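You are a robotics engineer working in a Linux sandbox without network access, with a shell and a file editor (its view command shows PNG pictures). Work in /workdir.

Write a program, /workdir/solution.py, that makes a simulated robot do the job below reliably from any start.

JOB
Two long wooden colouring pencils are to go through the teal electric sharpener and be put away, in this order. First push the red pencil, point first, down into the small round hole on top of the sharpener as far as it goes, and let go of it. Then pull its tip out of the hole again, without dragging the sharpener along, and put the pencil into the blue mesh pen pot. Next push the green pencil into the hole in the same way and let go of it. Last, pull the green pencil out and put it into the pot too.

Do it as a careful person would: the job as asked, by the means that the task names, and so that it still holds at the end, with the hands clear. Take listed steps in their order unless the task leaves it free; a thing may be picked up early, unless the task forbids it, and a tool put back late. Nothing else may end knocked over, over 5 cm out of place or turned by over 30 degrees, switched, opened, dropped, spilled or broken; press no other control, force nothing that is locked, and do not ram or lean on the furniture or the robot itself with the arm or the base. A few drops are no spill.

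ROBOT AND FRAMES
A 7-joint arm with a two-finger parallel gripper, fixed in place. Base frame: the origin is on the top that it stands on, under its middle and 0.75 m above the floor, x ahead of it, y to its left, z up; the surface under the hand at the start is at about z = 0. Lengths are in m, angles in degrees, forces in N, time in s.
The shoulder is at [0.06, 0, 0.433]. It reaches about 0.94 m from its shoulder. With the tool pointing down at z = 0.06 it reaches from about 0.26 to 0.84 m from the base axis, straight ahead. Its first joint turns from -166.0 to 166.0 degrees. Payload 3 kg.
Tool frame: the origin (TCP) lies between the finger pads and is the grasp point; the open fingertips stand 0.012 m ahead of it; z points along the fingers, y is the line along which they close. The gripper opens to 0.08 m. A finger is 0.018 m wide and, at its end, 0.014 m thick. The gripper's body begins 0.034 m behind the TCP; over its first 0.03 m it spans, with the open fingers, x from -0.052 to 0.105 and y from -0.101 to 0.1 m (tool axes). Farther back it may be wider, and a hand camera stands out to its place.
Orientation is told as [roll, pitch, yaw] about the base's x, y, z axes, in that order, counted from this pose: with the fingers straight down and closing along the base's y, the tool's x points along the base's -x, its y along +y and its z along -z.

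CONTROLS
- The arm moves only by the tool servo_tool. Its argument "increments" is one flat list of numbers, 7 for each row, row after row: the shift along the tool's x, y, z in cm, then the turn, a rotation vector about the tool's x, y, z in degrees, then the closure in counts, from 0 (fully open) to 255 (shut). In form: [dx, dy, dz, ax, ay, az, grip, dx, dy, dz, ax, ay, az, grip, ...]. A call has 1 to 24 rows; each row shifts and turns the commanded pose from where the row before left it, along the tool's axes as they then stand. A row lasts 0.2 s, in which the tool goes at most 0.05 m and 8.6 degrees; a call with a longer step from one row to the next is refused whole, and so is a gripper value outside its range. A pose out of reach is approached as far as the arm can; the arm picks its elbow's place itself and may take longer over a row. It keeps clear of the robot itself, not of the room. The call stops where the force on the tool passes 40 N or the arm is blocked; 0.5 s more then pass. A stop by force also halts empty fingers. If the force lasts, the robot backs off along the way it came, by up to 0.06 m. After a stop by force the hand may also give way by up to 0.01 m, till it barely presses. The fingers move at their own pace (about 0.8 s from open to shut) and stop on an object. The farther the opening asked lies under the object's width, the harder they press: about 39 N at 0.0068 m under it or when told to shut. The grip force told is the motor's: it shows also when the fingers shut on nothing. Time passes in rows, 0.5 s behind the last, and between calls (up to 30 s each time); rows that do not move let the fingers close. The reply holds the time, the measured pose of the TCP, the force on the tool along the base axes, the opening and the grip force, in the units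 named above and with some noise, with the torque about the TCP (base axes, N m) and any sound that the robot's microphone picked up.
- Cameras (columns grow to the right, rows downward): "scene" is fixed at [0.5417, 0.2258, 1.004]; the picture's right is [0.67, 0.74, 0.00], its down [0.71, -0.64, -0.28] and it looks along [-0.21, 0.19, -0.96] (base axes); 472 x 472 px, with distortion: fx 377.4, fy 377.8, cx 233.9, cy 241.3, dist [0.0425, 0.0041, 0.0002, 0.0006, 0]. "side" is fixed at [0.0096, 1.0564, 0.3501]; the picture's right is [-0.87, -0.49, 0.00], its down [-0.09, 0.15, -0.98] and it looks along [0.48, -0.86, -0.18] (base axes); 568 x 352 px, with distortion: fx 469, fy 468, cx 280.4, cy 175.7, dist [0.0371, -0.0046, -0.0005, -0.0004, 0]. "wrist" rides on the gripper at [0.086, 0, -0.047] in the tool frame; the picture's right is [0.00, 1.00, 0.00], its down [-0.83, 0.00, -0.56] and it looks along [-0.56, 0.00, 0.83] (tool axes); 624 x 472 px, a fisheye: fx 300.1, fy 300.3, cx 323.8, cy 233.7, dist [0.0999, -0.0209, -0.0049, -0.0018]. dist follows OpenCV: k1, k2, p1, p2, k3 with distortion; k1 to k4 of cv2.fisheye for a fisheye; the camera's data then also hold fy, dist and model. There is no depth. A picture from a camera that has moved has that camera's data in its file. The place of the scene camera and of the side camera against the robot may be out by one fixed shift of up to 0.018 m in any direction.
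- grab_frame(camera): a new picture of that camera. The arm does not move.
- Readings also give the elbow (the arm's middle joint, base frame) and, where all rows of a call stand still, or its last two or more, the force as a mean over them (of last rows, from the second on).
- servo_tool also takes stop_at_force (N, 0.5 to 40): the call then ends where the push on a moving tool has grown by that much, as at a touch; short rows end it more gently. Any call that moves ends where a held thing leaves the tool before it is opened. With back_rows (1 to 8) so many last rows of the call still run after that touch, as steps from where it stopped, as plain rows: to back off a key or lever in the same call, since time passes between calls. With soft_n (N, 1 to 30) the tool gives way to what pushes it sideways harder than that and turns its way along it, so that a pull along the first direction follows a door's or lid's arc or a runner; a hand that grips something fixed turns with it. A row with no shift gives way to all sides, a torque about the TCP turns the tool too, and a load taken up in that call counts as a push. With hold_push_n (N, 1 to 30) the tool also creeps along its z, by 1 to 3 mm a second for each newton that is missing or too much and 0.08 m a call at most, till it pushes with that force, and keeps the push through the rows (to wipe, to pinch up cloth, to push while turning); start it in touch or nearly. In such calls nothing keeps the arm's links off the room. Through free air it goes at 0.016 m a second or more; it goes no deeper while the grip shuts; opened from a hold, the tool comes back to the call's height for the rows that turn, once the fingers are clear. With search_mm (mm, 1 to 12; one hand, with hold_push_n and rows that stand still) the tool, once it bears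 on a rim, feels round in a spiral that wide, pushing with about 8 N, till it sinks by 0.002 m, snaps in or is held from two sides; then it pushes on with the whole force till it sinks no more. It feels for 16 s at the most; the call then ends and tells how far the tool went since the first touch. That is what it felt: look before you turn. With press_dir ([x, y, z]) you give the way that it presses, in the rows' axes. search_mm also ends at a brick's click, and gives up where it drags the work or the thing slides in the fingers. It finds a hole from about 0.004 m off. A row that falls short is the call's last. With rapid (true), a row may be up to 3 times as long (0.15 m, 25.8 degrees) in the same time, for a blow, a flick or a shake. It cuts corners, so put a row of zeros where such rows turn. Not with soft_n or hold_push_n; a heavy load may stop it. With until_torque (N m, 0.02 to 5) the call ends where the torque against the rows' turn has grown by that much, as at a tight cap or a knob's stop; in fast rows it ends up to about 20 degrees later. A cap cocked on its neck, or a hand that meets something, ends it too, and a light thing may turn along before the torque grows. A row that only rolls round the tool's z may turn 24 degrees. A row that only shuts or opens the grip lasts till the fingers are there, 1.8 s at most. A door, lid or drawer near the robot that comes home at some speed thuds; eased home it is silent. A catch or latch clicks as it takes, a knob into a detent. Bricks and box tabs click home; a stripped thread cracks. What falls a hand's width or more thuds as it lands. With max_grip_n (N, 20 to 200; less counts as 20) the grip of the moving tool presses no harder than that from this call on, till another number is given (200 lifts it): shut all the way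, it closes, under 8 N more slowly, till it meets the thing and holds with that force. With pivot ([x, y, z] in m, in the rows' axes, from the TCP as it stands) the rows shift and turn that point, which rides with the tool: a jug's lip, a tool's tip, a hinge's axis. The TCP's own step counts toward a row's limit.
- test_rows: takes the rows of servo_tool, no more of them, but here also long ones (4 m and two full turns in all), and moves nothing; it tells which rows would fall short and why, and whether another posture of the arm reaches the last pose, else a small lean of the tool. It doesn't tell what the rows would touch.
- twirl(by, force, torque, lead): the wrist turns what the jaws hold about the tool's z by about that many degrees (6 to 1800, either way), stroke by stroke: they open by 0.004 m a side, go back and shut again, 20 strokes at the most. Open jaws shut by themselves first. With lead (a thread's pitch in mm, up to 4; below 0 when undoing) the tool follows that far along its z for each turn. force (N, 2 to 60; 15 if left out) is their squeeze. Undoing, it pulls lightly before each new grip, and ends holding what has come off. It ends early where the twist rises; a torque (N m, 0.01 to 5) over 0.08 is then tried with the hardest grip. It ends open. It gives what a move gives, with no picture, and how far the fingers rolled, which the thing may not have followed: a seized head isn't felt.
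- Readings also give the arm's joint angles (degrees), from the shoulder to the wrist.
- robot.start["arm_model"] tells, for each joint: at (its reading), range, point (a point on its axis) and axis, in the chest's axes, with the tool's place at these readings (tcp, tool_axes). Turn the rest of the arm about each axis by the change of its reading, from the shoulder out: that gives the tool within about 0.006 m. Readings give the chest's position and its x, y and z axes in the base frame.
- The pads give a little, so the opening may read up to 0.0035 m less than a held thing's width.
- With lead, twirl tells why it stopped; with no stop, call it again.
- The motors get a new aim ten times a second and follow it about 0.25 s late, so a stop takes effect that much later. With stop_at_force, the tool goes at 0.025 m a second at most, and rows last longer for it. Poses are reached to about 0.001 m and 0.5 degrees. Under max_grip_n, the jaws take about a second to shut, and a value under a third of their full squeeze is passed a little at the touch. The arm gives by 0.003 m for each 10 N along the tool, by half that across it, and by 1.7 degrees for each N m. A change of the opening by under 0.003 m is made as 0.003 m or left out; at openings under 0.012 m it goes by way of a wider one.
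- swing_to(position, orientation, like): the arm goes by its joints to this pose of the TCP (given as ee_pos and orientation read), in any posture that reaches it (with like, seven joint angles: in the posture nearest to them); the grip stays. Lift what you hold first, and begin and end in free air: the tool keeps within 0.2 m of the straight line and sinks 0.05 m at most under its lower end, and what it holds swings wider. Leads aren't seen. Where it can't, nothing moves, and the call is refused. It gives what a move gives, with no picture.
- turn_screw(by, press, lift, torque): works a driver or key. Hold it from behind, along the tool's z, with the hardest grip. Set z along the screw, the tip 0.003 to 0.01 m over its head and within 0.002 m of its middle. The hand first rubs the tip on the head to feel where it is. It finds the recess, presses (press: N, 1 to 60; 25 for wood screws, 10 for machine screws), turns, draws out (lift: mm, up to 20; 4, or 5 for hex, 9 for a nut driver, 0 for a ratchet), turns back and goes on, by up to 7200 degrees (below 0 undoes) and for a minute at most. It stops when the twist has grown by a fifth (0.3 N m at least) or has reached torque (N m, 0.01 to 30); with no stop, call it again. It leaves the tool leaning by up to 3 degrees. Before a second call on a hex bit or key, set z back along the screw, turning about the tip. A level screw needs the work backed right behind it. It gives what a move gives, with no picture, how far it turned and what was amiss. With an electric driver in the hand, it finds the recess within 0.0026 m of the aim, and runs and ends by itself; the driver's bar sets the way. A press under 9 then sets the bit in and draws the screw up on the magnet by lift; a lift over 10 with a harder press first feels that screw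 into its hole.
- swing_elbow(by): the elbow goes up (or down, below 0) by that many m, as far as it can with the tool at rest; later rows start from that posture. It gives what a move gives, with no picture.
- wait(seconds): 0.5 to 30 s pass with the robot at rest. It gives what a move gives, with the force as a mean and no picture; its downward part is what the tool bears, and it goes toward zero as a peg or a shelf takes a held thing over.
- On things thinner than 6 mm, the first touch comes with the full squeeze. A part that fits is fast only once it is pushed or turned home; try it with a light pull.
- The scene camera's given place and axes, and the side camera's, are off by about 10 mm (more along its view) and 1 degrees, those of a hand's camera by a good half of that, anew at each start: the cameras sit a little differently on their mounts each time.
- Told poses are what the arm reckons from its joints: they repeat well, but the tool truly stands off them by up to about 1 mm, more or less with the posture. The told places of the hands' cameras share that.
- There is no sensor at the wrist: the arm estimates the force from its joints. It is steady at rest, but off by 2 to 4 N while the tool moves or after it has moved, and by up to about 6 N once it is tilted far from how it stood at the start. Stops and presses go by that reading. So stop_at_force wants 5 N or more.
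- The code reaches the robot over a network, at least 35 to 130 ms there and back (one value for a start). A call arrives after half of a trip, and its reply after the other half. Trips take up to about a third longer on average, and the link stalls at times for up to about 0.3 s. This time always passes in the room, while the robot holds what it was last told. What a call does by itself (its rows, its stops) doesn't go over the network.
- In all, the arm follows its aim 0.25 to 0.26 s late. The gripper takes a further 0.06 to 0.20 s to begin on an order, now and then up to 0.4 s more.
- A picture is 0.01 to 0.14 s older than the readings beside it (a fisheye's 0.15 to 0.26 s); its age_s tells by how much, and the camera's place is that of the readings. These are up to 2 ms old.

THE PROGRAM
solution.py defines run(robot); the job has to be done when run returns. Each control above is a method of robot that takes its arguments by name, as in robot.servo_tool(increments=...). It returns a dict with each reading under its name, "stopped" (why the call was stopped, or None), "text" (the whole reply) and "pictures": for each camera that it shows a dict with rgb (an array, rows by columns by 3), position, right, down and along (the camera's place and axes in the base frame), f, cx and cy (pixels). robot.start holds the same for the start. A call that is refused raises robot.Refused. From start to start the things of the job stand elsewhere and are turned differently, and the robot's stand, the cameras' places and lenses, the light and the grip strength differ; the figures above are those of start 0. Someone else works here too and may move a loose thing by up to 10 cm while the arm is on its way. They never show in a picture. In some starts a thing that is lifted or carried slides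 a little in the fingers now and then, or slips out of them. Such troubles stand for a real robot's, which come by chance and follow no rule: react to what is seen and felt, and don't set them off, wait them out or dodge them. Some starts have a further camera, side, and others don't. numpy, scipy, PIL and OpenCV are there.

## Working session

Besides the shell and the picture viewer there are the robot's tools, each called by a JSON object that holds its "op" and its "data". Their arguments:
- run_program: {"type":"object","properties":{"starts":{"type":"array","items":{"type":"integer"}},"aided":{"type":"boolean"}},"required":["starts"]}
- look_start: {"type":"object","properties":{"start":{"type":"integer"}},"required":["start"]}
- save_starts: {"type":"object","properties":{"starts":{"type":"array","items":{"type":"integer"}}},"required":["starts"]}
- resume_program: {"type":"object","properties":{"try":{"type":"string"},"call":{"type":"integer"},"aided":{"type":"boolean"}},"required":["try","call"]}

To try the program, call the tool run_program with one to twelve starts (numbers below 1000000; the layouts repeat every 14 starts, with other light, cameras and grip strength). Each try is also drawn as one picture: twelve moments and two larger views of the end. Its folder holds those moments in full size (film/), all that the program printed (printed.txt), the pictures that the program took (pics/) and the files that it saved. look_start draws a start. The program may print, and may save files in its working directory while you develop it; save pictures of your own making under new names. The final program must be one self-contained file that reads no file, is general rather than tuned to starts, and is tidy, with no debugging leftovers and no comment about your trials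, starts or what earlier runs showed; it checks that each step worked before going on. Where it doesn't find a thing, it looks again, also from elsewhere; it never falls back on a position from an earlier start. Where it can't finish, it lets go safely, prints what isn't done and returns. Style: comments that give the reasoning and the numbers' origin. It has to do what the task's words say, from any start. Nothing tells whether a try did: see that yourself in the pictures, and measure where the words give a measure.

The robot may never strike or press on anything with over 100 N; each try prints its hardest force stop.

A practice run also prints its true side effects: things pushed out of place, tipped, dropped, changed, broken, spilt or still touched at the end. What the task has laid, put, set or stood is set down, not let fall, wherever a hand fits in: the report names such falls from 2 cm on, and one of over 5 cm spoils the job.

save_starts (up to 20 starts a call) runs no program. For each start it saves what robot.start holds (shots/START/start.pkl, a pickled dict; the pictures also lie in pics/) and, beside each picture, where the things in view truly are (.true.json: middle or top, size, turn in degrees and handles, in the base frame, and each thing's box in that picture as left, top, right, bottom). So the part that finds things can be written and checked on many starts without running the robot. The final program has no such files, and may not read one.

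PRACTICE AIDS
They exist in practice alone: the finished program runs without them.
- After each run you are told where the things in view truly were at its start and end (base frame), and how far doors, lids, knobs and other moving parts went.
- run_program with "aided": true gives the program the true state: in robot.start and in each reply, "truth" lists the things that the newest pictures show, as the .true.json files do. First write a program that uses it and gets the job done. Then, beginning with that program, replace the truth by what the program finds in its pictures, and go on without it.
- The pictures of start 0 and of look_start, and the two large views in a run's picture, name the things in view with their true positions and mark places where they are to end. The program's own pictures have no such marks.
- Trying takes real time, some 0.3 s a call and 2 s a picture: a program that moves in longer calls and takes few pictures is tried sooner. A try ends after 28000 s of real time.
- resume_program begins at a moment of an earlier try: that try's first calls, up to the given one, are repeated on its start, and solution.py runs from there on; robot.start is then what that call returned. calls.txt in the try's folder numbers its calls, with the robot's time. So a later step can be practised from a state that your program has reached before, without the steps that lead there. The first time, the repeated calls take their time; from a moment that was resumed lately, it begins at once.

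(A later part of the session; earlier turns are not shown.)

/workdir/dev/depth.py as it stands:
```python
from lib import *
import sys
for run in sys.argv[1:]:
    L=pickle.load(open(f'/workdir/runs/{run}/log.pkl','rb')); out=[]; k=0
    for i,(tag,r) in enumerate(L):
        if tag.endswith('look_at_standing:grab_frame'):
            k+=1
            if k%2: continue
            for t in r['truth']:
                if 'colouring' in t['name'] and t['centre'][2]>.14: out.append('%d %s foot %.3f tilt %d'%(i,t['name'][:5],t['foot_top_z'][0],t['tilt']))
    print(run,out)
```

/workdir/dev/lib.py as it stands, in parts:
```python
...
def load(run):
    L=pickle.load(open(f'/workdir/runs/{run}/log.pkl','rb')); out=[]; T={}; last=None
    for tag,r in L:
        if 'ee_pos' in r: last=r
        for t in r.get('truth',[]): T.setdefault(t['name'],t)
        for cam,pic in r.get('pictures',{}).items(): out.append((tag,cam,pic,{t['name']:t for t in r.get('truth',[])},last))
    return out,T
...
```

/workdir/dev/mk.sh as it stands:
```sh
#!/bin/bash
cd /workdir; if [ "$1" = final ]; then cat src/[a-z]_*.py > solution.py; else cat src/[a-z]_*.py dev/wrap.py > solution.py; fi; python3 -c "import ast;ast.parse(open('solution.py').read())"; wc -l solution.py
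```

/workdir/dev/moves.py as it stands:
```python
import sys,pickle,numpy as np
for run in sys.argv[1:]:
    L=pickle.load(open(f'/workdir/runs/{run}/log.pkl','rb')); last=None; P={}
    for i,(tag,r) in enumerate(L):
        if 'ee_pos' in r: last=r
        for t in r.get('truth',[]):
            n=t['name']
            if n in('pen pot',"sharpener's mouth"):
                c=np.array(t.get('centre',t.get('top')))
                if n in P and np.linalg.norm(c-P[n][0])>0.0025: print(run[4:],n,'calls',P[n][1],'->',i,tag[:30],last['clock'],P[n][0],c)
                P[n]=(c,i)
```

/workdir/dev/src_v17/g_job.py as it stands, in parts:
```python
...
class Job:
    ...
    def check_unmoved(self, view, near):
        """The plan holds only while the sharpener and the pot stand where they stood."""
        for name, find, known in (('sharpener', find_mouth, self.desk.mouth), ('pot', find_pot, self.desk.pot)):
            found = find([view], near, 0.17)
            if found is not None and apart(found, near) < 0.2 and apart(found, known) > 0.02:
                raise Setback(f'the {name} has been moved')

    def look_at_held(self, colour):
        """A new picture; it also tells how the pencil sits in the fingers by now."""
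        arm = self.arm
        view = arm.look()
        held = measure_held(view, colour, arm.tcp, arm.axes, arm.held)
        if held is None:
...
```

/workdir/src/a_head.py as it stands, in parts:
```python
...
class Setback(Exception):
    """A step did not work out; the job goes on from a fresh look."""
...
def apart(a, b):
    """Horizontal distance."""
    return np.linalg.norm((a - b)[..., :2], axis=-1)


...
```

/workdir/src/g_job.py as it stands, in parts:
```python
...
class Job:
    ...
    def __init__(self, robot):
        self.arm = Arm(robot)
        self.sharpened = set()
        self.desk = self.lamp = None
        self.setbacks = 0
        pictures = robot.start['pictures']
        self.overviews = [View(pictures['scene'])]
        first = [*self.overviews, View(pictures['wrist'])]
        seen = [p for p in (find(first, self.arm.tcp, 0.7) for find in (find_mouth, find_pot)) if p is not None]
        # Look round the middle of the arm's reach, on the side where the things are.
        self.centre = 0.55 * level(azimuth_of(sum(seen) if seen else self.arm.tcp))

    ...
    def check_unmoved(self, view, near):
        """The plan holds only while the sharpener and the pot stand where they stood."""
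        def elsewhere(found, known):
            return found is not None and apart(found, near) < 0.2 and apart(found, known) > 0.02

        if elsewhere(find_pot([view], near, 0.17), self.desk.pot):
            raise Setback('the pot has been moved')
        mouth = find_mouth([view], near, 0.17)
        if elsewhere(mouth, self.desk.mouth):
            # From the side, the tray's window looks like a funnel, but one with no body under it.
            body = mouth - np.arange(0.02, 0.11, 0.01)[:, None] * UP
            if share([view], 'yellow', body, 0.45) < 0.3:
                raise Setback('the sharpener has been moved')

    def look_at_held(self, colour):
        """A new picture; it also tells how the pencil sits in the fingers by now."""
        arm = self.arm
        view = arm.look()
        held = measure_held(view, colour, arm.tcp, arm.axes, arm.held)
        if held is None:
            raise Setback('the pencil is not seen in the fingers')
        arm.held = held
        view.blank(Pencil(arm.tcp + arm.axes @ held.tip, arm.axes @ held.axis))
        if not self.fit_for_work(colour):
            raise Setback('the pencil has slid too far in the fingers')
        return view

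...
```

```bash
cd /workdir && sed -i "s/# From the side, the tray's window looks like a funnel, but one with no body under it./# From the side, its white lettering can pass for a funnel, but one with no body under it./" src/g_job.py && grep -B12 -A1 "is not seen" runs/019_start78/out.txt | cut -c1-170; grep "passed its limit" runs/019_start78/out.txt | cut -c1-200; echo; grep -B5 -A1 "has been moved" runs/019_start45/out.txt | cut -c1-170; cd dev; python3 depth.py $(cd ../runs; ls -d 019_*) | grep -o "foot [0-9.]*" | sort | uniq -c; python3 moves.py $(cd ../runs; ls -d 019_*)
```

```text
  164 survey:servo_tool 239.4 [0.4888, 0.5243, 0.35] [-0.5, 69.4, -73.2] F [1.3, 2.1, -2.1] w 0.0264  
  165 survey:servo_tool 241.2 [0.4888, 0.5245, 0.35] [-0.4, 69.5, -73.1] F [1.4, 1.7, -1.8] w 0.0795  
  166 survey:servo_tool 242.6 [0.4891, 0.5238, 0.4494] [-0.5, 69.4, -73.2] F [1.3, 3.5, -2.7] w 0.0795  
  167 survey:swing_to 245.3 [0.4404, 0.316, 0.4496] [0.0, 0.1, -53.3] F [0.0, 0.8, 0.4] w 0.0795  
  170 survey:swing_to 249.5 [0.5307, 0.2775, 0.4496] [0.3, 39.8, 36.7] F [0.9, 2.1, -0.3] w 0.0795  
  173 survey:swing_to 253.7 [0.5419, 0.1792, 0.4502] [-0.2, 5.0, 126.8] F [-0.8, 0.6, 0.4] w 0.0795  
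    > find_mouth  [0.7706 0.094  0.118 ] 0.2s
    > find_pot  [0.4951 0.5597 0.    ] 0.2s
    > find_potted ['red'] P(503.7 525.3 4.0 | -0.105 0.577 0.810) 0.1s
    > find_potted ['green'] None 0.1s
    > find_standing ['green'] None 0.0s
    > find_lying ['green'] None 1.2s
green pencil: the pencil is not seen
  176 survey:servo_tool 257.6 [0.5418, 0.1795, 0.4499] [-0.1, 5.0, 126.8] F [-1.1, 0.6, -0.3] w 0.0795  
  114 pick_up/touch_desk:servo_tool 168.6 [0.3262, 0.3086, 0.0137] [0.0, -11.9, 134.8] F [0.0, -0.1, -0.4] w 0.0258 stopped in row 10: the force on the tool passed its limit at 40 N (the readings are 

    > find_mouth  [0.549  0.2509 0.118 ] 0.0s
    > choose  (0.070,-1) 0.0s
  26 pick_up:servo_tool 41.3 [0.59, 0.4133, 0.1792] [0.2, -12.1, -45.2] F [0.7, -0.3, 0.4] w 0.0799  
    > follow_lying ['red'] P(541.5 462.7 3.7 | 0.707 -0.707 -0.000) 0.0s
    > find_pot  [0.6553 0.6004 0.    ] 0.0s
red pencil: the pot has been moved
  29 survey:servo_tool 45.2 [0.5903, 0.4141, 0.3502] [0.2, -12.1, -45.2] F [-0.6, 0.6, -0.5] w 0.0799  
      4 foot 0.080
     20 foot 0.081
```

```bash
cd /workdir && python3 - <<'E'
def sub(f, old, new):
    s = open('src/'+f).read()
    assert s.count(old) == 1, (f, old, s.count(old))
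    open('src/'+f, 'w').write(s.replace(old, new))
s=open('src/g_job.py').read()
a=s.index('        def elsewhere(found, known):'); b=s.index('    def look_at_held')
s=s[:a]+'''        for name, find, known in (('sharpener', find_mouth, self.desk.mouth), ('pot', find_pot, self.desk.pot)):
            found = find([view], near, 0.17)
            if found is None or apart(found, near) > 0.2:       # the hand reaches no farther from its TCP
                continue
            # One slanting view can mislead.  So a sighting that the next survey has not borne out counts no more.
            if all(apart(found, place) > 0.02 for place in [known, *self.sightings]):
                self.sightings.append(found)
                raise Setback(f'the {name} seems to have been moved')

'''+s[b:]
open('src/g_job.py','w').write(s)
sub('g_job.py','''        self.setbacks = 0
''','''        self.setbacks, self.sightings = 0, []
''')
E
dev/mk.sh; grep -h -E "^(red|green) pencil:" runs/01[1235689]_*/out.txt | cut -c1-70 | sort | uniq -c; python3 - <<'E'
# any thing that truly changed its place between two pictures without being in the hand
import glob,pickle,numpy as np
for f in sorted(glob.glob('/workdir/runs/01[5689]_*/log.pkl')):
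    L=pickle.load(open(f,'rb')); P={}; last=None; held_since={}
    for i,(tag,r) in enumerate(L):
        if 'ee_pos' in r:
            last=r
            if r['width']<0.012: P={}
        for t in r.get('truth',[]):
            n=t['name']
            if 'colouring' in n and t['centre'][2]<0.01:
                c=np.array(t['centre'])
                if n in P and np.linalg.norm(c-P[n])>0.003: print(f.split('/')[3],i,tag,n,P[n],c)
                P[n]=c
E
```

```text
1262 solution.py
      2 green pencil: a pose is out of reach
      1 green pencil: the arm fell short of its aim
      3 green pencil: the arm was stopped: stopped in row 2: the force on the 
      7 green pencil: the arm was stopped: stopped in row 3: the force on the 
      1 green pencil: the arm was stopped: the force on the tool passed its li
      3 green pencil: the bottom of the hole was not felt
      2 green pencil: the pencil is no longer where it was
      1 green pencil: the pencil is not seen
      1 green pencil: the pencil stood short of the bottom
     10 green pencil: the pot is no longer where it was
      9 green pencil: there is no clear way for the hand
      1 red pencil: the arm fell short of its aim
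      1 red pencil: the pot has been moved
      1 red pencil: the sharpener has been moved
015_start10 23 pick_up:swing_to colouring pencil [0.292 0.345 0.004] [0.747 0.197 0.004]
015_start10 24 pick_up:servo_tool colouring pencil [0.747 0.197 0.004] [0.292 0.345 0.004]
015_start10 24 pick_up:servo_tool colouring pencil [0.292 0.345 0.004] [0.747 0.197 0.004]
015_start10 25 pick_up:wait colouring pencil [0.747 0.197 0.004] [0.292 0.345 0.004]
015_start10 25 pick_up:wait colouring pencil [0.292 0.345 0.004] [0.747 0.197 0.004]
015_start10 26 pick_up:grab_frame colouring pencil [0.747 0.197 0.004] [0.292 0.345 0.004]
015_start10 26 pick_up:grab_frame colouring pencil [0.292 0.345 0.004] [0.747 0.197 0.004]
015_start10 27 pick_up:servo_tool colouring pencil [0.747 0.197 0.004] [0.292 0.345 0.004]
015_start10 27 pick_up:servo_tool colouring pencil [0.292 0.345 0.004] [0.747 0.197 0.004]
015_start10 28 pick_up:wait colouring pencil [0.747 0.197 0.004] [0.292 0.345 0.004]
015_start10 28 pick_up:wait colouring pencil [0.292 0.345 0.004] [0.747 0.197 0.004]
015_start10 29 pick_up:grab_frame colouring pencil [0.747 0.197 0.004] [0.292 0.345 0.004]
015_start10 29 pick_up:grab_frame colouring pencil [0.292 0.345 0.004] [0.747 0.197 0.004]
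015_start10 30 pick_up:servo_tool colouring pencil [0.747 0.197 0.004] [0.292 0.345 0.004]
015_start10 30 pick_up:servo_tool colouring pencil [0.292 0.345 0.004] [0.747 0.197 0.004]
015_start10 31 pick_up:servo_tool colouring pencil [0.747 0.197 0.004] [0.292 0.345 0.004]
015_start10 31 pick_up:servo_tool colouring pencil [0.292 0.345 0.004] [0.747 0.197 0.004]
015_start10 32 pick_up:wait colouring pencil [0.747 0.197 0.004] [0.292 0.345 0.004]
015_start10 32 pick_up:wait colouring pencil [0.292 0.345 0.004] [0.747 0.197 0.004]
015_start10 33 pick_up:grab_frame colouring pencil [0.747 0.197 0.004] [0.292 0.345 0.004]
015_start10 33 pick_up:grab_frame colouring pencil [0.292 0.345 0.004] [0.747 0.197 0.004]
015_start10 34 pick_up/touch_desk:servo_tool colouring pencil [0.747 0.197 0.004] [0.292 0.345 0.004]
015_start10 34 pick_up/touch_desk:servo_tool colouring pencil [0.292 0.345 0.004] [0.747 0.197 0.004]
015_start10 35 pick_up/touch_desk:servo_tool colouring pencil [0.747 0.197 0.004] [0.292 0.345 0.004]
015_start10 35 pick_up/touch_desk:servo_tool colouring pencil [0.292 0.345 0.004] [0.747 0.197 0.004]
015_start10 36 pick_up:servo_tool colouring pencil [0.292 0.345 0.004] [0.747 0.197 0.004]
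015_start10 37 pick_up:servo_tool colouring pencil [0.292 0.345 0.004] [0.747 0.197 0.004]
015_start10 79 push_in:servo_tool colouring pencil [0.292 0.345 0.004] [0.747 0.197 0.004]
015_start10 80 push_in/aim_at_mouth:wait colouring pencil [0.292 0.345 0.004] [0.747 0.197 0.004]
015_start10 81 push_in/aim_at_mouth:grab_frame colouring pencil [0.747 0.197 0.004] [0.292 0.345 0.004]
015_start10 81 push_in/aim_at_mouth:grab_frame colouring pencil [0.292 0.345 0.004] [0.747 0.197 0.004]
015_start10 82 push_in/aim_at_mouth:servo_tool colouring pencil [0.292 0.345 0.004] [0.747 0.197 0.004]
015_start10 83 push_in/aim_at_mouth:wait colouring pencil [0.292 0.345 0.004] [0.747 0.197 0.004]
015_start10 84 push_in/aim_at_mouth:grab_frame colouring pencil [0.747 0.197 0.004] [0.292 0.345 0.004]
015_start10 84 push_in/aim_at_mouth:grab_frame colouring pencil [0.292 0.345 0.004] [0.747 0.197 0.004]
015_start10 85 push_in/aim_at_mouth:servo_tool colouring pencil [0.292 0.345 0.004] [0.747 0.197 0.004]
015_start10 86 push_in/aim_at_mouth:wait colouring pencil [0.292 0.345 0.004] [0.747 0.197 0.004]
015_start10 87 push_in/aim_at_mouth:grab_frame colouring pencil [0.747 0.197 0.004] [0.292 0.345 0.004]
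015_start10 87 push_in/aim_at_mouth:grab_frame colouring pencil [0.292 0.345 0.004] [0.747 0.197 0.004]
015_start10 88 push_in/aim_at_mouth:servo_tool colouring pencil [0.292 0.345 0.004] [0.747 0.197 0.004]
015_start10 89 push_in/aim_at_mouth:wait colouring pencil [0.292 0.345 0.004] [0.747 0.197 0.004]
015_start10 90 push_in/aim_at_mouth:grab_frame colouring pencil [0.747 0.197 0.004] [0.292 0.345 0.004]
015_start10 90 push_in/aim_at_mouth:grab_frame colouring pencil [0.292 0.345 0.004] [0.747 0.197 0.004]
015_start10 91 push_in:servo_tool colouring pencil [0.292 0.345 0.004] [0.747 0.197 0.004]
015_start10 92 push_in:servo_tool colouring pencil [0.292 0.345 0.004] [0.747 0.197 0.004]
015_start10 93 push_in:servo_tool colouring pencil [0.292 0.345 0.004] [0.747 0.197 0.004]
015_start10 94 push_in:servo_tool colouring pencil [0.292 0.345 0.004] [0.747 0.197 0.004]
015_start10 95 push_in:servo_tool colouring pencil [0.747 0.197 0.004] [0.292 0.345 0.004]
015_start10 95 push_in:servo_tool colouring pencil [0.292 0.345 0.004] [0.747 0.197 0.004]
015_start10 96 look_at_standing:servo_tool colouring pencil [0.747 0.197 0.004] [0.292 0.345 0.004]
015_start10 96 look_at_standing:servo_tool colouring pencil [0.292 0.345 0.004] [0.747 0.197 0.004]
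015_start10 97 look_at_standing:servo_tool colouring pencil [0.747 0.197 0.004] [0.292 0.345 0.004]
015_start10 97 look_at_standing:servo_tool colouring pencil [0.292 0.345 0.004] [0.747 0.197 0.004]
015_start10 98 look_at_standing:wait colouring pencil [0.747 0.197 0.004] [0.292 0.345 0.004]
015_start10 98 look_at_standing:wait colouring pencil [0.292 0.345 0.004] [0.747 0.197 0.004]
015_start10 99 look_at_standing:grab_frame colouring pencil [0.747 0.197 0.004] [0.292 0.345 0.004]
015_start10 99 look_at_standing:grab_frame colouring pencil [0.292 0.345 0.004] [0.747 0.197 0.004]
015_start10 100 look_at_standing:servo_tool colouring pencil [0.747 0.197 0.004] [0.292 0.345 0.004]
015_start10 103 pull_out:servo_tool colouring pencil [0.292 0.345 0.004] [0.747 0.197 0.004]
015_start10 104 pull_out:servo_tool colouring pencil [0.747 0.197 0.004] [0.292 0.345 0.004]
015_start10 104 pull_out:servo_tool colouring pencil [0.292 0.345 0.004] [0.747 0.197 0.004]
015_start10 105 pull_out:servo_tool colouring pencil [0.292 0.345 0.004] [0.747 0.197 0.004]
015_start10 106 pull_out:servo_tool colouring pencil [0.292 0.345 0.004] [0.747 0.197 0.004]
015_start10 107 pull_out:wait colouring pencil [0.292 0.345 0.004] [0.747 0.197 0.004]
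015_start10 108 pull_out:grab_frame colouring pencil [0.747 0.197 0.004] [0.292 0.345 0.004]
015_start10 108 pull_out:grab_frame colouring pencil [0.292 0.345 0.004] [0.747 0.197 0.004]
015_start10 110 put_away/look_ahead:swing_to colouring pencil [0.292 0.345 0.004] [0.747 0.197 0.004]
015_start10 111 put_away/look_ahead:wait colouring pencil [0.292 0.345 0.004] [0.747 0.197 0.004]
015_start10 112 put_away/look_ahead:grab_frame colouring pencil [0.747 0.197 0.004] [0.292 0.345 0.004]
015_start10 112 put_away/look_ahead:grab_frame colouring pencil [0.292 0.345 0.004] [0.747 0.197 0.004]
015_start10 113 put_away:wait colouring pencil [0.292 0.345 0.004] [0.747 0.197 0.004]
015_start10 114 put_away:grab_frame colouring pencil [0.747 0.197 0.004] [0.292 0.345 0.004]
015_start10 114 put_away:grab_frame colouring pencil [0.292 0.345 0.004] [0.747 0.197 0.004]
015_start10 115 put_away:servo_tool colouring pencil [0.292 0.345 0.004] [0.747 0.197 0.004]
015_start10 116 put_away:wait colouring pencil [0.292 0.345 0.004] [0.747 0.197 0.004]
015_start10 117 put_away:grab_frame colouring pencil [0.747 0.197 0.004] [0.292 0.345 0.004]
015_start10 117 put_away:grab_frame colouring pencil [0.292 0.345 0.004] [0.747 0.197 0.004]
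015_start10 118 put_away:servo_tool colouring pencil [0.292 0.345 0.004] [0.747 0.197 0.004]
015_start10 119 put_away:wait colouring pencil [0.292 0.345 0.004] [0.747 0.197 0.004]
015_start10 120 put_away:grab_frame colouring pencil [0.747 0.197 0.004] [0.292 0.345 0.004]
015_start10 120 put_away:grab_frame colouring pencil [0.292 0.345 0.004] [0.747 0.197 0.004]
015_start10 121 put_away:servo_tool colouring pencil [0.292 0.345 0.004] [0.747 0.197 0.004]
015_start10 122 put_away:servo_tool colouring pencil [0.292 0.345 0.004] [0.747 0.197 0.004]
015_start10 123 put_away:servo_tool colouring pencil [0.292 0.345 0.004] [0.747 0.197 0.004]
015_start10 124 put_away:wait colouring pencil [0.292 0.345 0.004] [0.747 0.197 0.004]
015_start10 125 put_away:grab_frame colouring pencil [0.747 0.197 0.004] [0.292 0.345 0.004]
015_start10 125 put_away:grab_frame colouring pencil [0.292 0.345 0.004] [0.747 0.197 0.004]
015_start10 126 put_away:servo_tool colouring pencil [0.747 0.197 0.004] [0.292 0.345 0.004]
015_start10 126 put_away:servo_tool colouring pencil [0.292 0.345 0.004] [0.747 0.197 0.004]
015_start10 127 put_away:servo_tool colouring pencil [0.747 0.197 0.004] [0.292 0.345 0.004]
015_start10 127 put_away:servo_tool colouring pencil [0.292 0.345 0.004] [0.747 0.197 0.004]
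015_start10 128 survey:servo_tool colouring pencil [0.747 0.197 0.004] [0.292 0.345 0.004]
015_start10 128 survey:servo_tool colouring pencil [0.292 0.345 0.004] [0.747 0.197 0.004]
015_start10 129 survey:servo_tool colouring pencil [0.747 0.197 0.004] [0.292 0.345 0.004]
015_start10 129 survey:servo_tool colouring pencil [0.292 0.345 0.004] [0.747 0.197 0.004]
015_start10 130 survey:servo_tool colouring pencil [0.747 0.197 0.004] [0.292 0.345 0.004]
015_start11 22 pick_up:swing_to colouring pencil [0.256 0.309 0.004] [0.712 0.162 0.004]
015_start11 23 pick_up:servo_tool colouring pencil [0.712 0.162 0.004] [0.256 0.309 0.004]
015_start11 23 pick_up:servo_tool colouring pencil [0.256 0.309 0.004] [0.712 0.162 0.004]
015_start11 24 pick_up:wait colouring pencil [0.712 0.162 0.004] [0.256 0.309 0.004]
015_start11 24 pick_up:wait colouring pencil [0.256 0.309 0.004] [0.712 0.162 0.004]
015_start11 25 pick_up:grab_frame colouring pencil [0.712 0.162 0.004] [0.256 0.309 0.004]
015_start11 25 pick_up:grab_frame colouring pencil [0.256 0.309 0.004] [0.712 0.162 0.004]
015_start11 26 pick_up:servo_tool colouring pencil [0.712 0.162 0.004] [0.256 0.309 0.004]
015_start11 26 pick_up:servo_tool colouring pencil [0.256 0.309 0.004] [0.712 0.162 0.004]
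015_start11 27 pick_up:wait colouring pencil [0.712 0.162 0.004] [0.256 0.309 0.004]
015_start11 27 pick_up:wait colouring pencil [0.256 0.309 0.004] [0.712 0.162 0.004]
015_start11 28 pick_up:grab_frame colouring pencil [0.712 0.162 0.004] [0.256 0.309 0.004]
015_start11 28 pick_up:grab_frame colouring pencil [0.256 0.309 0.004] [0.712 0.162 0.004]
015_start11 29 pick_up:servo_tool colouring pencil [0.712 0.162 0.004] [0.256 0.309 0.004]
015_start11 29 pick_up:servo_tool colouring pencil [0.256 0.309 0.004] [0.712 0.162 0.004]
015_start11 30 pick_up:servo_tool colouring pencil [0.712 0.162 0.004] [0.256 0.309 0.004]
015_start11 30 pick_up:servo_tool colouring pencil [0.256 0.309 0.004] [0.712 0.162 0.004]
015_start11 31 pick_up:wait colouring pencil [0.712 0.162 0.004] [0.256 0.309 0.004]
015_start11 31 pick_up:wait colouring pencil [0.256 0.309 0.004] [0.712 0.162 0.004]
015_start11 32 pick_up:grab_frame colouring pencil [0.712 0.162 0.004] [0.256 0.309 0.004]
015_start11 32 pick_up:grab_frame colouring pencil [0.256 0.309 0.004] [0.712 0.162 0.004]
015_start11 33 pick_up/touch_desk:servo_tool colouring pencil [0.712 0.162 0.004] [0.256 0.309 0.004]
015_start11 33 pick_up/touch_desk:servo_tool colouring pencil [0.256 0.309 0.004] [0.712 0.162 0.004]
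015_start11 34 pick_up/touch_desk:servo_tool colouring pencil [0.712 0.162 0.004] [0.256 0.309 0.004]
015_start11 34 pick_up/touch_desk:servo_tool colouring pencil [0.256 0.309 0.004] [0.712 0.162 0.004]
015_start11 35 pick_up:servo_tool colouring pencil [0.256 0.309 0.004] [0.712 0.162 0.004]
015_start11 36 pick_up:servo_tool colouring pencil [0.256 0.309 0.004] [0.712 0.162 0.004]
015_start11 37 lay_down:servo_tool colouring pencil [0.256 0.309 0.004] [0.712 0.162 0.004]
015_start11 78 push_in:servo_tool colouring pencil [0.256 0.309 0.004] [0.712 0.162 0.004]
015_start11 79 push_in/aim_at_mouth:wait colouring pencil [0.256 0.309 0.004] [0.712 0.162 0.004]
015_start11 80 push_in/aim_at_mouth:grab_frame colouring pencil [0.712 0.162 0.004] [0.256 0.309 0.004]
015_start11 80 push_in/aim_at_mouth:grab_frame colouring pencil [0.256 0.309 0.004] [0.712 0.162 0.004]
015_start11 81 push_in/aim_at_mouth:servo_tool colouring pencil [0.256 0.309 0.004] [0.712 0.162 0.004]
015_start11 82 push_in/aim_at_mouth:wait colouring pencil [0.256 0.309 0.004] [0.712 0.162 0.004]
015_start11 83 push_in/aim_at_mouth:grab_frame colouring pencil [0.712 0.162 0.004] [0.256 0.309 0.004]
015_start11 83 push_in/aim_at_mouth:grab_frame colouring pencil [0.256 0.309 0.004] [0.712 0.162 0.004]
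015_start11 84 push_in:servo_tool colouring pencil [0.256 0.309 0.004] [0.712 0.162 0.004]
015_start11 85 push_in:servo_tool colouring pencil [0.256 0.309 0.004] [0.712 0.162 0.004]
015_start11 86 push_in:servo_tool colouring pencil [0.256 0.309 0.004] [0.712 0.162 0.004]
015_start11 87 push_in:servo_tool colouring pencil [0.256 0.309 0.004] [0.712 0.162 0.004]
015_start11 88 push_in:servo_tool colouring pencil [0.712 0.162 0.004] [0.256 0.309 0.004]
015_start11 88 push_in:servo_tool colouring pencil [0.256 0.309 0.004] [0.712 0.162 0.004]
015_start11 89 look_at_standing:servo_tool colouring pencil [0.712 0.162 0.004] [0.256 0.309 0.004]
015_start11 90 look_at_standing:servo_tool colouring pencil [0.256 0.309 0.004] [0.712 0.162 0.004]
015_start11 91 look_at_standing:wait colouring pencil [0.712 0.162 0.004] [0.256 0.309 0.004]
015_start11 91 look_at_standing:wait colouring pencil [0.256 0.309 0.004] [0.712 0.162 0.004]
015_start11 92 look_at_standing:grab_frame colouring pencil [0.712 0.162 0.004] [0.256 0.309 0.004]
015_start11 92 look_at_standing:grab_frame colouring pencil [0.256 0.309 0.004] [0.712 0.162 0.004]
015_start11 93 look_at_standing:servo_tool colouring pencil [0.712 0.162 0.004] [0.256 0.309 0.004]
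015_start11 96 pull_out:servo_tool colouring pencil [0.256 0.309 0.004] [0.712 0.162 0.004]
015_start11 97 pull_out:servo_tool colouring pencil [0.712 0.162 0.004] [0.256 0.309 0.004]
015_start11 97 pull_out:servo_tool colouring pencil [0.256 0.309 0.004] [0.712 0.162 0.004]
015_start11 98 pull_out:servo_tool colouring pencil [0.256 0.309 0.004] [0.712 0.162 0.004]
015_start11 99 pull_out:servo_tool colouring pencil [0.256 0.309 0.004] [0.712 0.162 0.004]
015_start11 100 pull_out:wait colouring pencil [0.256 0.309 0.004] [0.712 0.162 0.004]
< truncated lines 167-2185 >
...:servo_tool colouring pencil [0.292 0.345 0.004] [0.747 0.197 0.004]
019_start64 23 pick_up:servo_tool colouring pencil [0.292 0.345 0.004] [0.747 0.197 0.004]
019_start64 24 pick_up:wait colouring pencil [0.747 0.197 0.004] [0.292 0.345 0.004]
019_start64 24 pick_up:wait colouring pencil [0.292 0.345 0.004] [0.747 0.197 0.004]
019_start64 25 pick_up:grab_frame colouring pencil [0.747 0.197 0.004] [0.292 0.345 0.004]
019_start64 25 pick_up:grab_frame colouring pencil [0.292 0.345 0.004] [0.747 0.197 0.004]
019_start64 26 pick_up:servo_tool colouring pencil [0.747 0.197 0.004] [0.292 0.345 0.004]
019_start64 26 pick_up:servo_tool colouring pencil [0.292 0.345 0.004] [0.747 0.197 0.004]
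019_start64 27 pick_up:wait colouring pencil [0.747 0.197 0.004] [0.292 0.345 0.004]
019_start64 27 pick_up:wait colouring pencil [0.292 0.345 0.004] [0.747 0.197 0.004]
019_start64 28 pick_up:grab_frame colouring pencil [0.747 0.197 0.004] [0.292 0.345 0.004]
019_start64 28 pick_up:grab_frame colouring pencil [0.292 0.345 0.004] [0.747 0.197 0.004]
019_start64 29 pick_up:servo_tool colouring pencil [0.747 0.197 0.004] [0.292 0.345 0.004]
019_start64 29 pick_up:servo_tool colouring pencil [0.292 0.345 0.004] [0.747 0.197 0.004]
019_start64 30 pick_up:servo_tool colouring pencil [0.747 0.197 0.004] [0.292 0.345 0.004]
019_start64 30 pick_up:servo_tool colouring pencil [0.292 0.345 0.004] [0.747 0.197 0.004]
019_start64 31 pick_up:wait colouring pencil [0.747 0.197 0.004] [0.292 0.345 0.004]
019_start64 31 pick_up:wait colouring pencil [0.292 0.345 0.004] [0.747 0.197 0.004]
019_start64 32 pick_up:grab_frame colouring pencil [0.747 0.197 0.004] [0.292 0.345 0.004]
019_start64 32 pick_up:grab_frame colouring pencil [0.292 0.345 0.004] [0.747 0.197 0.004]
019_start64 33 pick_up/touch_desk:servo_tool colouring pencil [0.747 0.197 0.004] [0.292 0.345 0.004]
019_start64 33 pick_up/touch_desk:servo_tool colouring pencil [0.292 0.345 0.004] [0.747 0.197 0.004]
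019_start64 34 pick_up/touch_desk:servo_tool colouring pencil [0.747 0.197 0.004] [0.292 0.345 0.004]
019_start64 34 pick_up/touch_desk:servo_tool colouring pencil [0.292 0.345 0.004] [0.747 0.197 0.004]
019_start64 35 pick_up:servo_tool colouring pencil [0.292 0.345 0.004] [0.747 0.197 0.004]
019_start64 36 pick_up:servo_tool colouring pencil [0.292 0.345 0.004] [0.747 0.197 0.004]
019_start64 37 push_in/look_ahead:servo_tool colouring pencil [0.292 0.345 0.004] [0.747 0.197 0.004]
019_start64 38 push_in/look_ahead:swing_to colouring pencil [0.292 0.345 0.004] [0.747 0.197 0.004]
019_start64 39 push_in/look_ahead:wait colouring pencil [0.292 0.345 0.004] [0.747 0.197 0.004]
019_start64 40 push_in/look_ahead:grab_frame colouring pencil [0.747 0.197 0.004] [0.292 0.345 0.004]
019_start64 40 push_in/look_ahead:grab_frame colouring pencil [0.292 0.345 0.004] [0.747 0.197 0.004]
019_start64 41 push_in:servo_tool colouring pencil [0.292 0.345 0.004] [0.747 0.197 0.004]
019_start64 42 push_in/aim_at_mouth:wait colouring pencil [0.292 0.345 0.004] [0.747 0.197 0.004]
019_start64 43 push_in/aim_at_mouth:grab_frame colouring pencil [0.747 0.197 0.004] [0.292 0.345 0.004]
019_start64 43 push_in/aim_at_mouth:grab_frame colouring pencil [0.292 0.345 0.004] [0.747 0.197 0.004]
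019_start64 44 push_in/aim_at_mouth:servo_tool colouring pencil [0.292 0.345 0.004] [0.747 0.197 0.004]
019_start64 45 push_in/aim_at_mouth:wait colouring pencil [0.292 0.345 0.004] [0.747 0.197 0.004]
019_start64 46 push_in/aim_at_mouth:grab_frame colouring pencil [0.747 0.197 0.004] [0.292 0.345 0.004]
019_start64 46 push_in/aim_at_mouth:grab_frame colouring pencil [0.292 0.345 0.004] [0.747 0.197 0.004]
019_start64 47 push_in/aim_at_mouth:servo_tool colouring pencil [0.292 0.345 0.004] [0.747 0.197 0.004]
019_start64 48 push_in/aim_at_mouth:wait colouring pencil [0.292 0.345 0.004] [0.747 0.197 0.004]
019_start64 49 push_in/aim_at_mouth:grab_frame colouring pencil [0.747 0.197 0.004] [0.292 0.345 0.004]
019_start64 49 push_in/aim_at_mouth:grab_frame colouring pencil [0.292 0.345 0.004] [0.747 0.197 0.004]
019_start64 50 push_in/aim_at_mouth:servo_tool colouring pencil [0.292 0.345 0.004] [0.747 0.197 0.004]
019_start64 51 push_in/aim_at_mouth:wait colouring pencil [0.292 0.345 0.004] [0.747 0.197 0.004]
019_start64 52 push_in/aim_at_mouth:grab_frame colouring pencil [0.747 0.197 0.004] [0.292 0.345 0.004]
019_start64 52 push_in/aim_at_mouth:grab_frame colouring pencil [0.292 0.345 0.004] [0.747 0.197 0.004]
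019_start64 53 push_in/aim_at_mouth:servo_tool colouring pencil [0.292 0.345 0.004] [0.747 0.197 0.004]
019_start64 54 push_in/aim_at_mouth:wait colouring pencil [0.292 0.345 0.004] [0.747 0.197 0.004]
019_start64 55 push_in/aim_at_mouth:grab_frame colouring pencil [0.747 0.197 0.004] [0.292 0.345 0.004]
019_start64 55 push_in/aim_at_mouth:grab_frame colouring pencil [0.292 0.345 0.004] [0.747 0.197 0.004]
019_start64 56 push_in:servo_tool colouring pencil [0.292 0.345 0.004] [0.747 0.197 0.004]
019_start64 57 push_in:servo_tool colouring pencil [0.292 0.345 0.004] [0.747 0.197 0.004]
019_start64 58 push_in:servo_tool colouring pencil [0.292 0.345 0.004] [0.747 0.197 0.004]
019_start64 59 push_in:servo_tool colouring pencil [0.292 0.345 0.004] [0.747 0.197 0.004]
019_start64 60 push_in:servo_tool colouring pencil [0.747 0.197 0.004] [0.292 0.345 0.004]
019_start64 60 push_in:servo_tool colouring pencil [0.292 0.345 0.004] [0.747 0.197 0.004]
019_start64 61 look_at_standing:servo_tool colouring pencil [0.747 0.197 0.004] [0.292 0.345 0.004]
019_start64 61 look_at_standing:servo_tool colouring pencil [0.292 0.345 0.004] [0.747 0.197 0.004]
019_start64 62 look_at_standing:servo_tool colouring pencil [0.747 0.197 0.004] [0.292 0.345 0.004]
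019_start64 62 look_at_standing:servo_tool colouring pencil [0.292 0.345 0.004] [0.747 0.197 0.004]
019_start64 63 look_at_standing:wait colouring pencil [0.747 0.197 0.004] [0.292 0.345 0.004]
019_start64 63 look_at_standing:wait colouring pencil [0.292 0.345 0.004] [0.747 0.197 0.004]
019_start64 64 look_at_standing:grab_frame colouring pencil [0.747 0.197 0.004] [0.292 0.345 0.004]
019_start64 64 look_at_standing:grab_frame colouring pencil [0.292 0.345 0.004] [0.747 0.197 0.004]
019_start64 65 look_at_standing:servo_tool colouring pencil [0.747 0.197 0.004] [0.292 0.345 0.004]
019_start64 65 look_at_standing:servo_tool colouring pencil [0.292 0.345 0.004] [0.747 0.197 0.004]
019_start64 66 look_at_standing:wait colouring pencil [0.747 0.197 0.004] [0.292 0.345 0.004]
019_start64 66 look_at_standing:wait colouring pencil [0.292 0.345 0.004] [0.747 0.197 0.004]
019_start64 67 look_at_standing:grab_frame colouring pencil [0.747 0.197 0.004] [0.292 0.345 0.004]
019_start64 67 look_at_standing:grab_frame colouring pencil [0.292 0.345 0.004] [0.747 0.197 0.004]
019_start64 68 pull_out:servo_tool colouring pencil [0.747 0.197 0.004] [0.292 0.345 0.004]
019_start64 68 pull_out:servo_tool colouring pencil [0.292 0.345 0.004] [0.747 0.197 0.004]
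019_start64 69 pull_out:servo_tool colouring pencil [0.747 0.197 0.004] [0.292 0.345 0.004]
019_start64 69 pull_out:servo_tool colouring pencil [0.292 0.345 0.004] [0.747 0.197 0.004]
019_start64 70 pull_out:servo_tool colouring pencil [0.292 0.345 0.004] [0.747 0.197 0.004]
019_start64 71 pull_out:servo_tool colouring pencil [0.292 0.345 0.004] [0.747 0.197 0.004]
019_start64 72 pull_out:wait colouring pencil [0.292 0.345 0.004] [0.747 0.197 0.004]
019_start64 73 pull_out:grab_frame colouring pencil [0.747 0.197 0.004] [0.292 0.345 0.004]
019_start64 73 pull_out:grab_frame colouring pencil [0.292 0.345 0.004] [0.747 0.197 0.004]
019_start64 74 pull_out:servo_tool colouring pencil [0.292 0.345 0.004] [0.747 0.197 0.004]
019_start78 23 pick_up:servo_tool colouring pencil [0.292 0.345 0.004] [0.747 0.197 0.004]
019_start78 24 pick_up:wait colouring pencil [0.747 0.197 0.004] [0.292 0.345 0.004]
019_start78 24 pick_up:wait colouring pencil [0.292 0.345 0.004] [0.747 0.197 0.004]
019_start78 25 pick_up:grab_frame colouring pencil [0.747 0.197 0.004] [0.292 0.345 0.004]
019_start78 25 pick_up:grab_frame colouring pencil [0.292 0.345 0.004] [0.747 0.197 0.004]
019_start78 26 pick_up:servo_tool colouring pencil [0.747 0.197 0.004] [0.292 0.345 0.004]
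019_start78 26 pick_up:servo_tool colouring pencil [0.292 0.345 0.004] [0.747 0.197 0.004]
019_start78 27 pick_up:wait colouring pencil [0.747 0.197 0.004] [0.292 0.345 0.004]
019_start78 27 pick_up:wait colouring pencil [0.292 0.345 0.004] [0.747 0.197 0.004]
019_start78 28 pick_up:grab_frame colouring pencil [0.747 0.197 0.004] [0.292 0.345 0.004]
019_start78 28 pick_up:grab_frame colouring pencil [0.292 0.345 0.004] [0.747 0.197 0.004]
019_start78 29 pick_up:servo_tool colouring pencil [0.747 0.197 0.004] [0.292 0.345 0.004]
019_start78 29 pick_up:servo_tool colouring pencil [0.292 0.345 0.004] [0.747 0.197 0.004]
019_start78 30 pick_up:servo_tool colouring pencil [0.747 0.197 0.004] [0.292 0.345 0.004]
019_start78 30 pick_up:servo_tool colouring pencil [0.292 0.345 0.004] [0.747 0.197 0.004]
019_start78 31 pick_up:wait colouring pencil [0.747 0.197 0.004] [0.292 0.345 0.004]
019_start78 31 pick_up:wait colouring pencil [0.292 0.345 0.004] [0.747 0.197 0.004]
019_start78 32 pick_up:grab_frame colouring pencil [0.747 0.197 0.004] [0.292 0.345 0.004]
019_start78 32 pick_up:grab_frame colouring pencil [0.292 0.345 0.004] [0.747 0.197 0.004]
019_start78 33 pick_up/touch_desk:servo_tool colouring pencil [0.747 0.197 0.004] [0.292 0.345 0.004]
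019_start78 33 pick_up/touch_desk:servo_tool colouring pencil [0.292 0.345 0.004] [0.747 0.197 0.004]
019_start78 34 pick_up/touch_desk:servo_tool colouring pencil [0.747 0.197 0.004] [0.292 0.345 0.004]
019_start78 34 pick_up/touch_desk:servo_tool colouring pencil [0.292 0.345 0.004] [0.747 0.197 0.004]
019_start78 35 pick_up:servo_tool colouring pencil [0.292 0.345 0.004] [0.747 0.197 0.004]
019_start78 36 pick_up:servo_tool colouring pencil [0.292 0.345 0.004] [0.747 0.197 0.004]
019_start78 37 push_in/look_ahead:servo_tool colouring pencil [0.292 0.345 0.004] [0.747 0.197 0.004]
019_start78 38 push_in/look_ahead:swing_to colouring pencil [0.292 0.345 0.004] [0.747 0.197 0.004]
019_start78 39 push_in/look_ahead:wait colouring pencil [0.292 0.345 0.004] [0.747 0.197 0.004]
019_start78 40 push_in/look_ahead:grab_frame colouring pencil [0.747 0.197 0.004] [0.292 0.345 0.004]
019_start78 40 push_in/look_ahead:grab_frame colouring pencil [0.292 0.345 0.004] [0.747 0.197 0.004]
019_start78 41 push_in:servo_tool colouring pencil [0.292 0.345 0.004] [0.747 0.197 0.004]
019_start78 42 push_in/aim_at_mouth:wait colouring pencil [0.292 0.345 0.004] [0.747 0.197 0.004]
019_start78 43 push_in/aim_at_mouth:grab_frame colouring pencil [0.747 0.197 0.004] [0.292 0.345 0.004]
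019_start78 43 push_in/aim_at_mouth:grab_frame colouring pencil [0.292 0.345 0.004] [0.747 0.197 0.004]
019_start78 44 push_in/aim_at_mouth:servo_tool colouring pencil [0.292 0.345 0.004] [0.747 0.197 0.004]
019_start78 45 push_in/aim_at_mouth:wait colouring pencil [0.292 0.345 0.004] [0.747 0.197 0.004]
019_start78 46 push_in/aim_at_mouth:grab_frame colouring pencil [0.747 0.197 0.004] [0.292 0.345 0.004]
019_start78 46 push_in/aim_at_mouth:grab_frame colouring pencil [0.292 0.345 0.004] [0.747 0.197 0.004]
019_start78 47 push_in/aim_at_mouth:servo_tool colouring pencil [0.292 0.345 0.004] [0.747 0.197 0.004]
019_start78 48 push_in/aim_at_mouth:wait colouring pencil [0.292 0.345 0.004] [0.747 0.197 0.004]
019_start78 49 push_in/aim_at_mouth:grab_frame colouring pencil [0.747 0.197 0.004] [0.292 0.345 0.004]
019_start78 49 push_in/aim_at_mouth:grab_frame colouring pencil [0.292 0.345 0.004] [0.747 0.197 0.004]
019_start78 50 push_in/aim_at_mouth:servo_tool colouring pencil [0.292 0.345 0.004] [0.747 0.197 0.004]
019_start78 51 push_in/aim_at_mouth:wait colouring pencil [0.292 0.345 0.004] [0.747 0.197 0.004]
019_start78 52 push_in/aim_at_mouth:grab_frame colouring pencil [0.747 0.197 0.004] [0.292 0.345 0.004]
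019_start78 52 push_in/aim_at_mouth:grab_frame colouring pencil [0.292 0.345 0.004] [0.747 0.197 0.004]
019_start78 53 push_in:servo_tool colouring pencil [0.292 0.345 0.004] [0.747 0.197 0.004]
019_start78 54 push_in:servo_tool colouring pencil [0.292 0.345 0.004] [0.747 0.197 0.004]
019_start78 55 push_in:servo_tool colouring pencil [0.292 0.345 0.004] [0.747 0.197 0.004]
019_start78 56 push_in:servo_tool colouring pencil [0.292 0.345 0.004] [0.747 0.197 0.004]
019_start78 57 push_in:servo_tool colouring pencil [0.747 0.197 0.004] [0.292 0.345 0.004]
019_start78 57 push_in:servo_tool colouring pencil [0.292 0.345 0.004] [0.747 0.197 0.004]
019_start78 58 look_at_standing:servo_tool colouring pencil [0.747 0.197 0.004] [0.292 0.345 0.004]
019_start78 58 look_at_standing:servo_tool colouring pencil [0.292 0.345 0.004] [0.747 0.197 0.004]
019_start78 59 look_at_standing:servo_tool colouring pencil [0.747 0.197 0.004] [0.292 0.345 0.004]
019_start78 59 look_at_standing:servo_tool colouring pencil [0.292 0.345 0.004] [0.747 0.197 0.004]
019_start78 60 look_at_standing:wait colouring pencil [0.747 0.197 0.004] [0.292 0.345 0.004]
019_start78 60 look_at_standing:wait colouring pencil [0.292 0.345 0.004] [0.747 0.197 0.004]
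019_start78 61 look_at_standing:grab_frame colouring pencil [0.747 0.197 0.004] [0.292 0.345 0.004]
019_start78 61 look_at_standing:grab_frame colouring pencil [0.292 0.345 0.004] [0.747 0.197 0.004]
019_start78 62 look_at_standing:servo_tool colouring pencil [0.747 0.197 0.004] [0.292 0.345 0.004]
019_start78 62 look_at_standing:servo_tool colouring pencil [0.292 0.345 0.004] [0.747 0.197 0.004]
019_start78 63 look_at_standing:wait colouring pencil [0.747 0.197 0.004] [0.292 0.345 0.004]
019_start78 63 look_at_standing:wait colouring pencil [0.292 0.345 0.004] [0.747 0.197 0.004]
019_start78 64 look_at_standing:grab_frame colouring pencil [0.747 0.197 0.004] [0.292 0.345 0.004]
019_start78 64 look_at_standing:grab_frame colouring pencil [0.292 0.345 0.004] [0.747 0.197 0.004]
019_start78 65 pull_out:servo_tool colouring pencil [0.747 0.197 0.004] [0.292 0.345 0.004]
019_start78 65 pull_out:servo_tool colouring pencil [0.292 0.345 0.004] [0.747 0.197 0.004]
019_start78 66 pull_out:servo_tool colouring pencil [0.747 0.197 0.004] [0.292 0.345 0.004]
019_start78 66 pull_out:servo_tool colouring pencil [0.292 0.345 0.004] [0.747 0.197 0.004]
019_start78 67 pull_out:servo_tool colouring pencil [0.292 0.345 0.004] [0.747 0.197 0.004]
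019_start78 68 pull_out:servo_tool colouring pencil [0.292 0.345 0.004] [0.747 0.197 0.004]
019_start78 69 pull_out:wait colouring pencil [0.292 0.345 0.004] [0.747 0.197 0.004]
019_start78 70 pull_out:grab_frame colouring pencil [0.747 0.197 0.004] [0.292 0.345 0.004]
019_start78 70 pull_out:grab_frame colouring pencil [0.292 0.345 0.004] [0.747 0.197 0.004]
019_start78 71 pull_out:servo_tool colouring pencil [0.292 0.345 0.004] [0.747 0.197 0.004]
```

```bash
cd /workdir && dev/mk.sh final && grep -n -E "truth|open\(|pickle|import " solution.py; awk 'length>116{print FNR": "length}' solution.py; sed -n '/def check_unmoved/,/def look_at_held/p' solution.py; md5sum solution.py
```

```text
1218 solution.py
12:from collections import namedtuple
13:from contextlib import suppress
14:from itertools import takewhile
16:import cv2
17:import numpy as np
18:from scipy.optimize import least_squares
19:from scipy.spatial import cKDTree
20:from scipy.spatial.transform import Rotation
    def check_unmoved(self, view, near):
        """The plan holds only while the sharpener and the pot stand where they stood."""
        for name, find, known in (('sharpener', find_mouth, self.desk.mouth), ('pot', find_pot, self.desk.pot)):
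            found = find([view], near, 0.17)
            if found is None or apart(found, near) > 0.2:       # the hand reaches no farther from its TCP
                continue
            # One slanting view can mislead.  So a sighting that the next survey has not borne out counts no more.
            if all(apart(found, place) > 0.02 for place in [known, *self.sightings]):
                self.sightings.append(found)
                raise Setback(f'the {name} seems to have been moved')

    def look_at_held(self, colour):
f57f52640a5f31f215229ce9922fd988  solution.py
```

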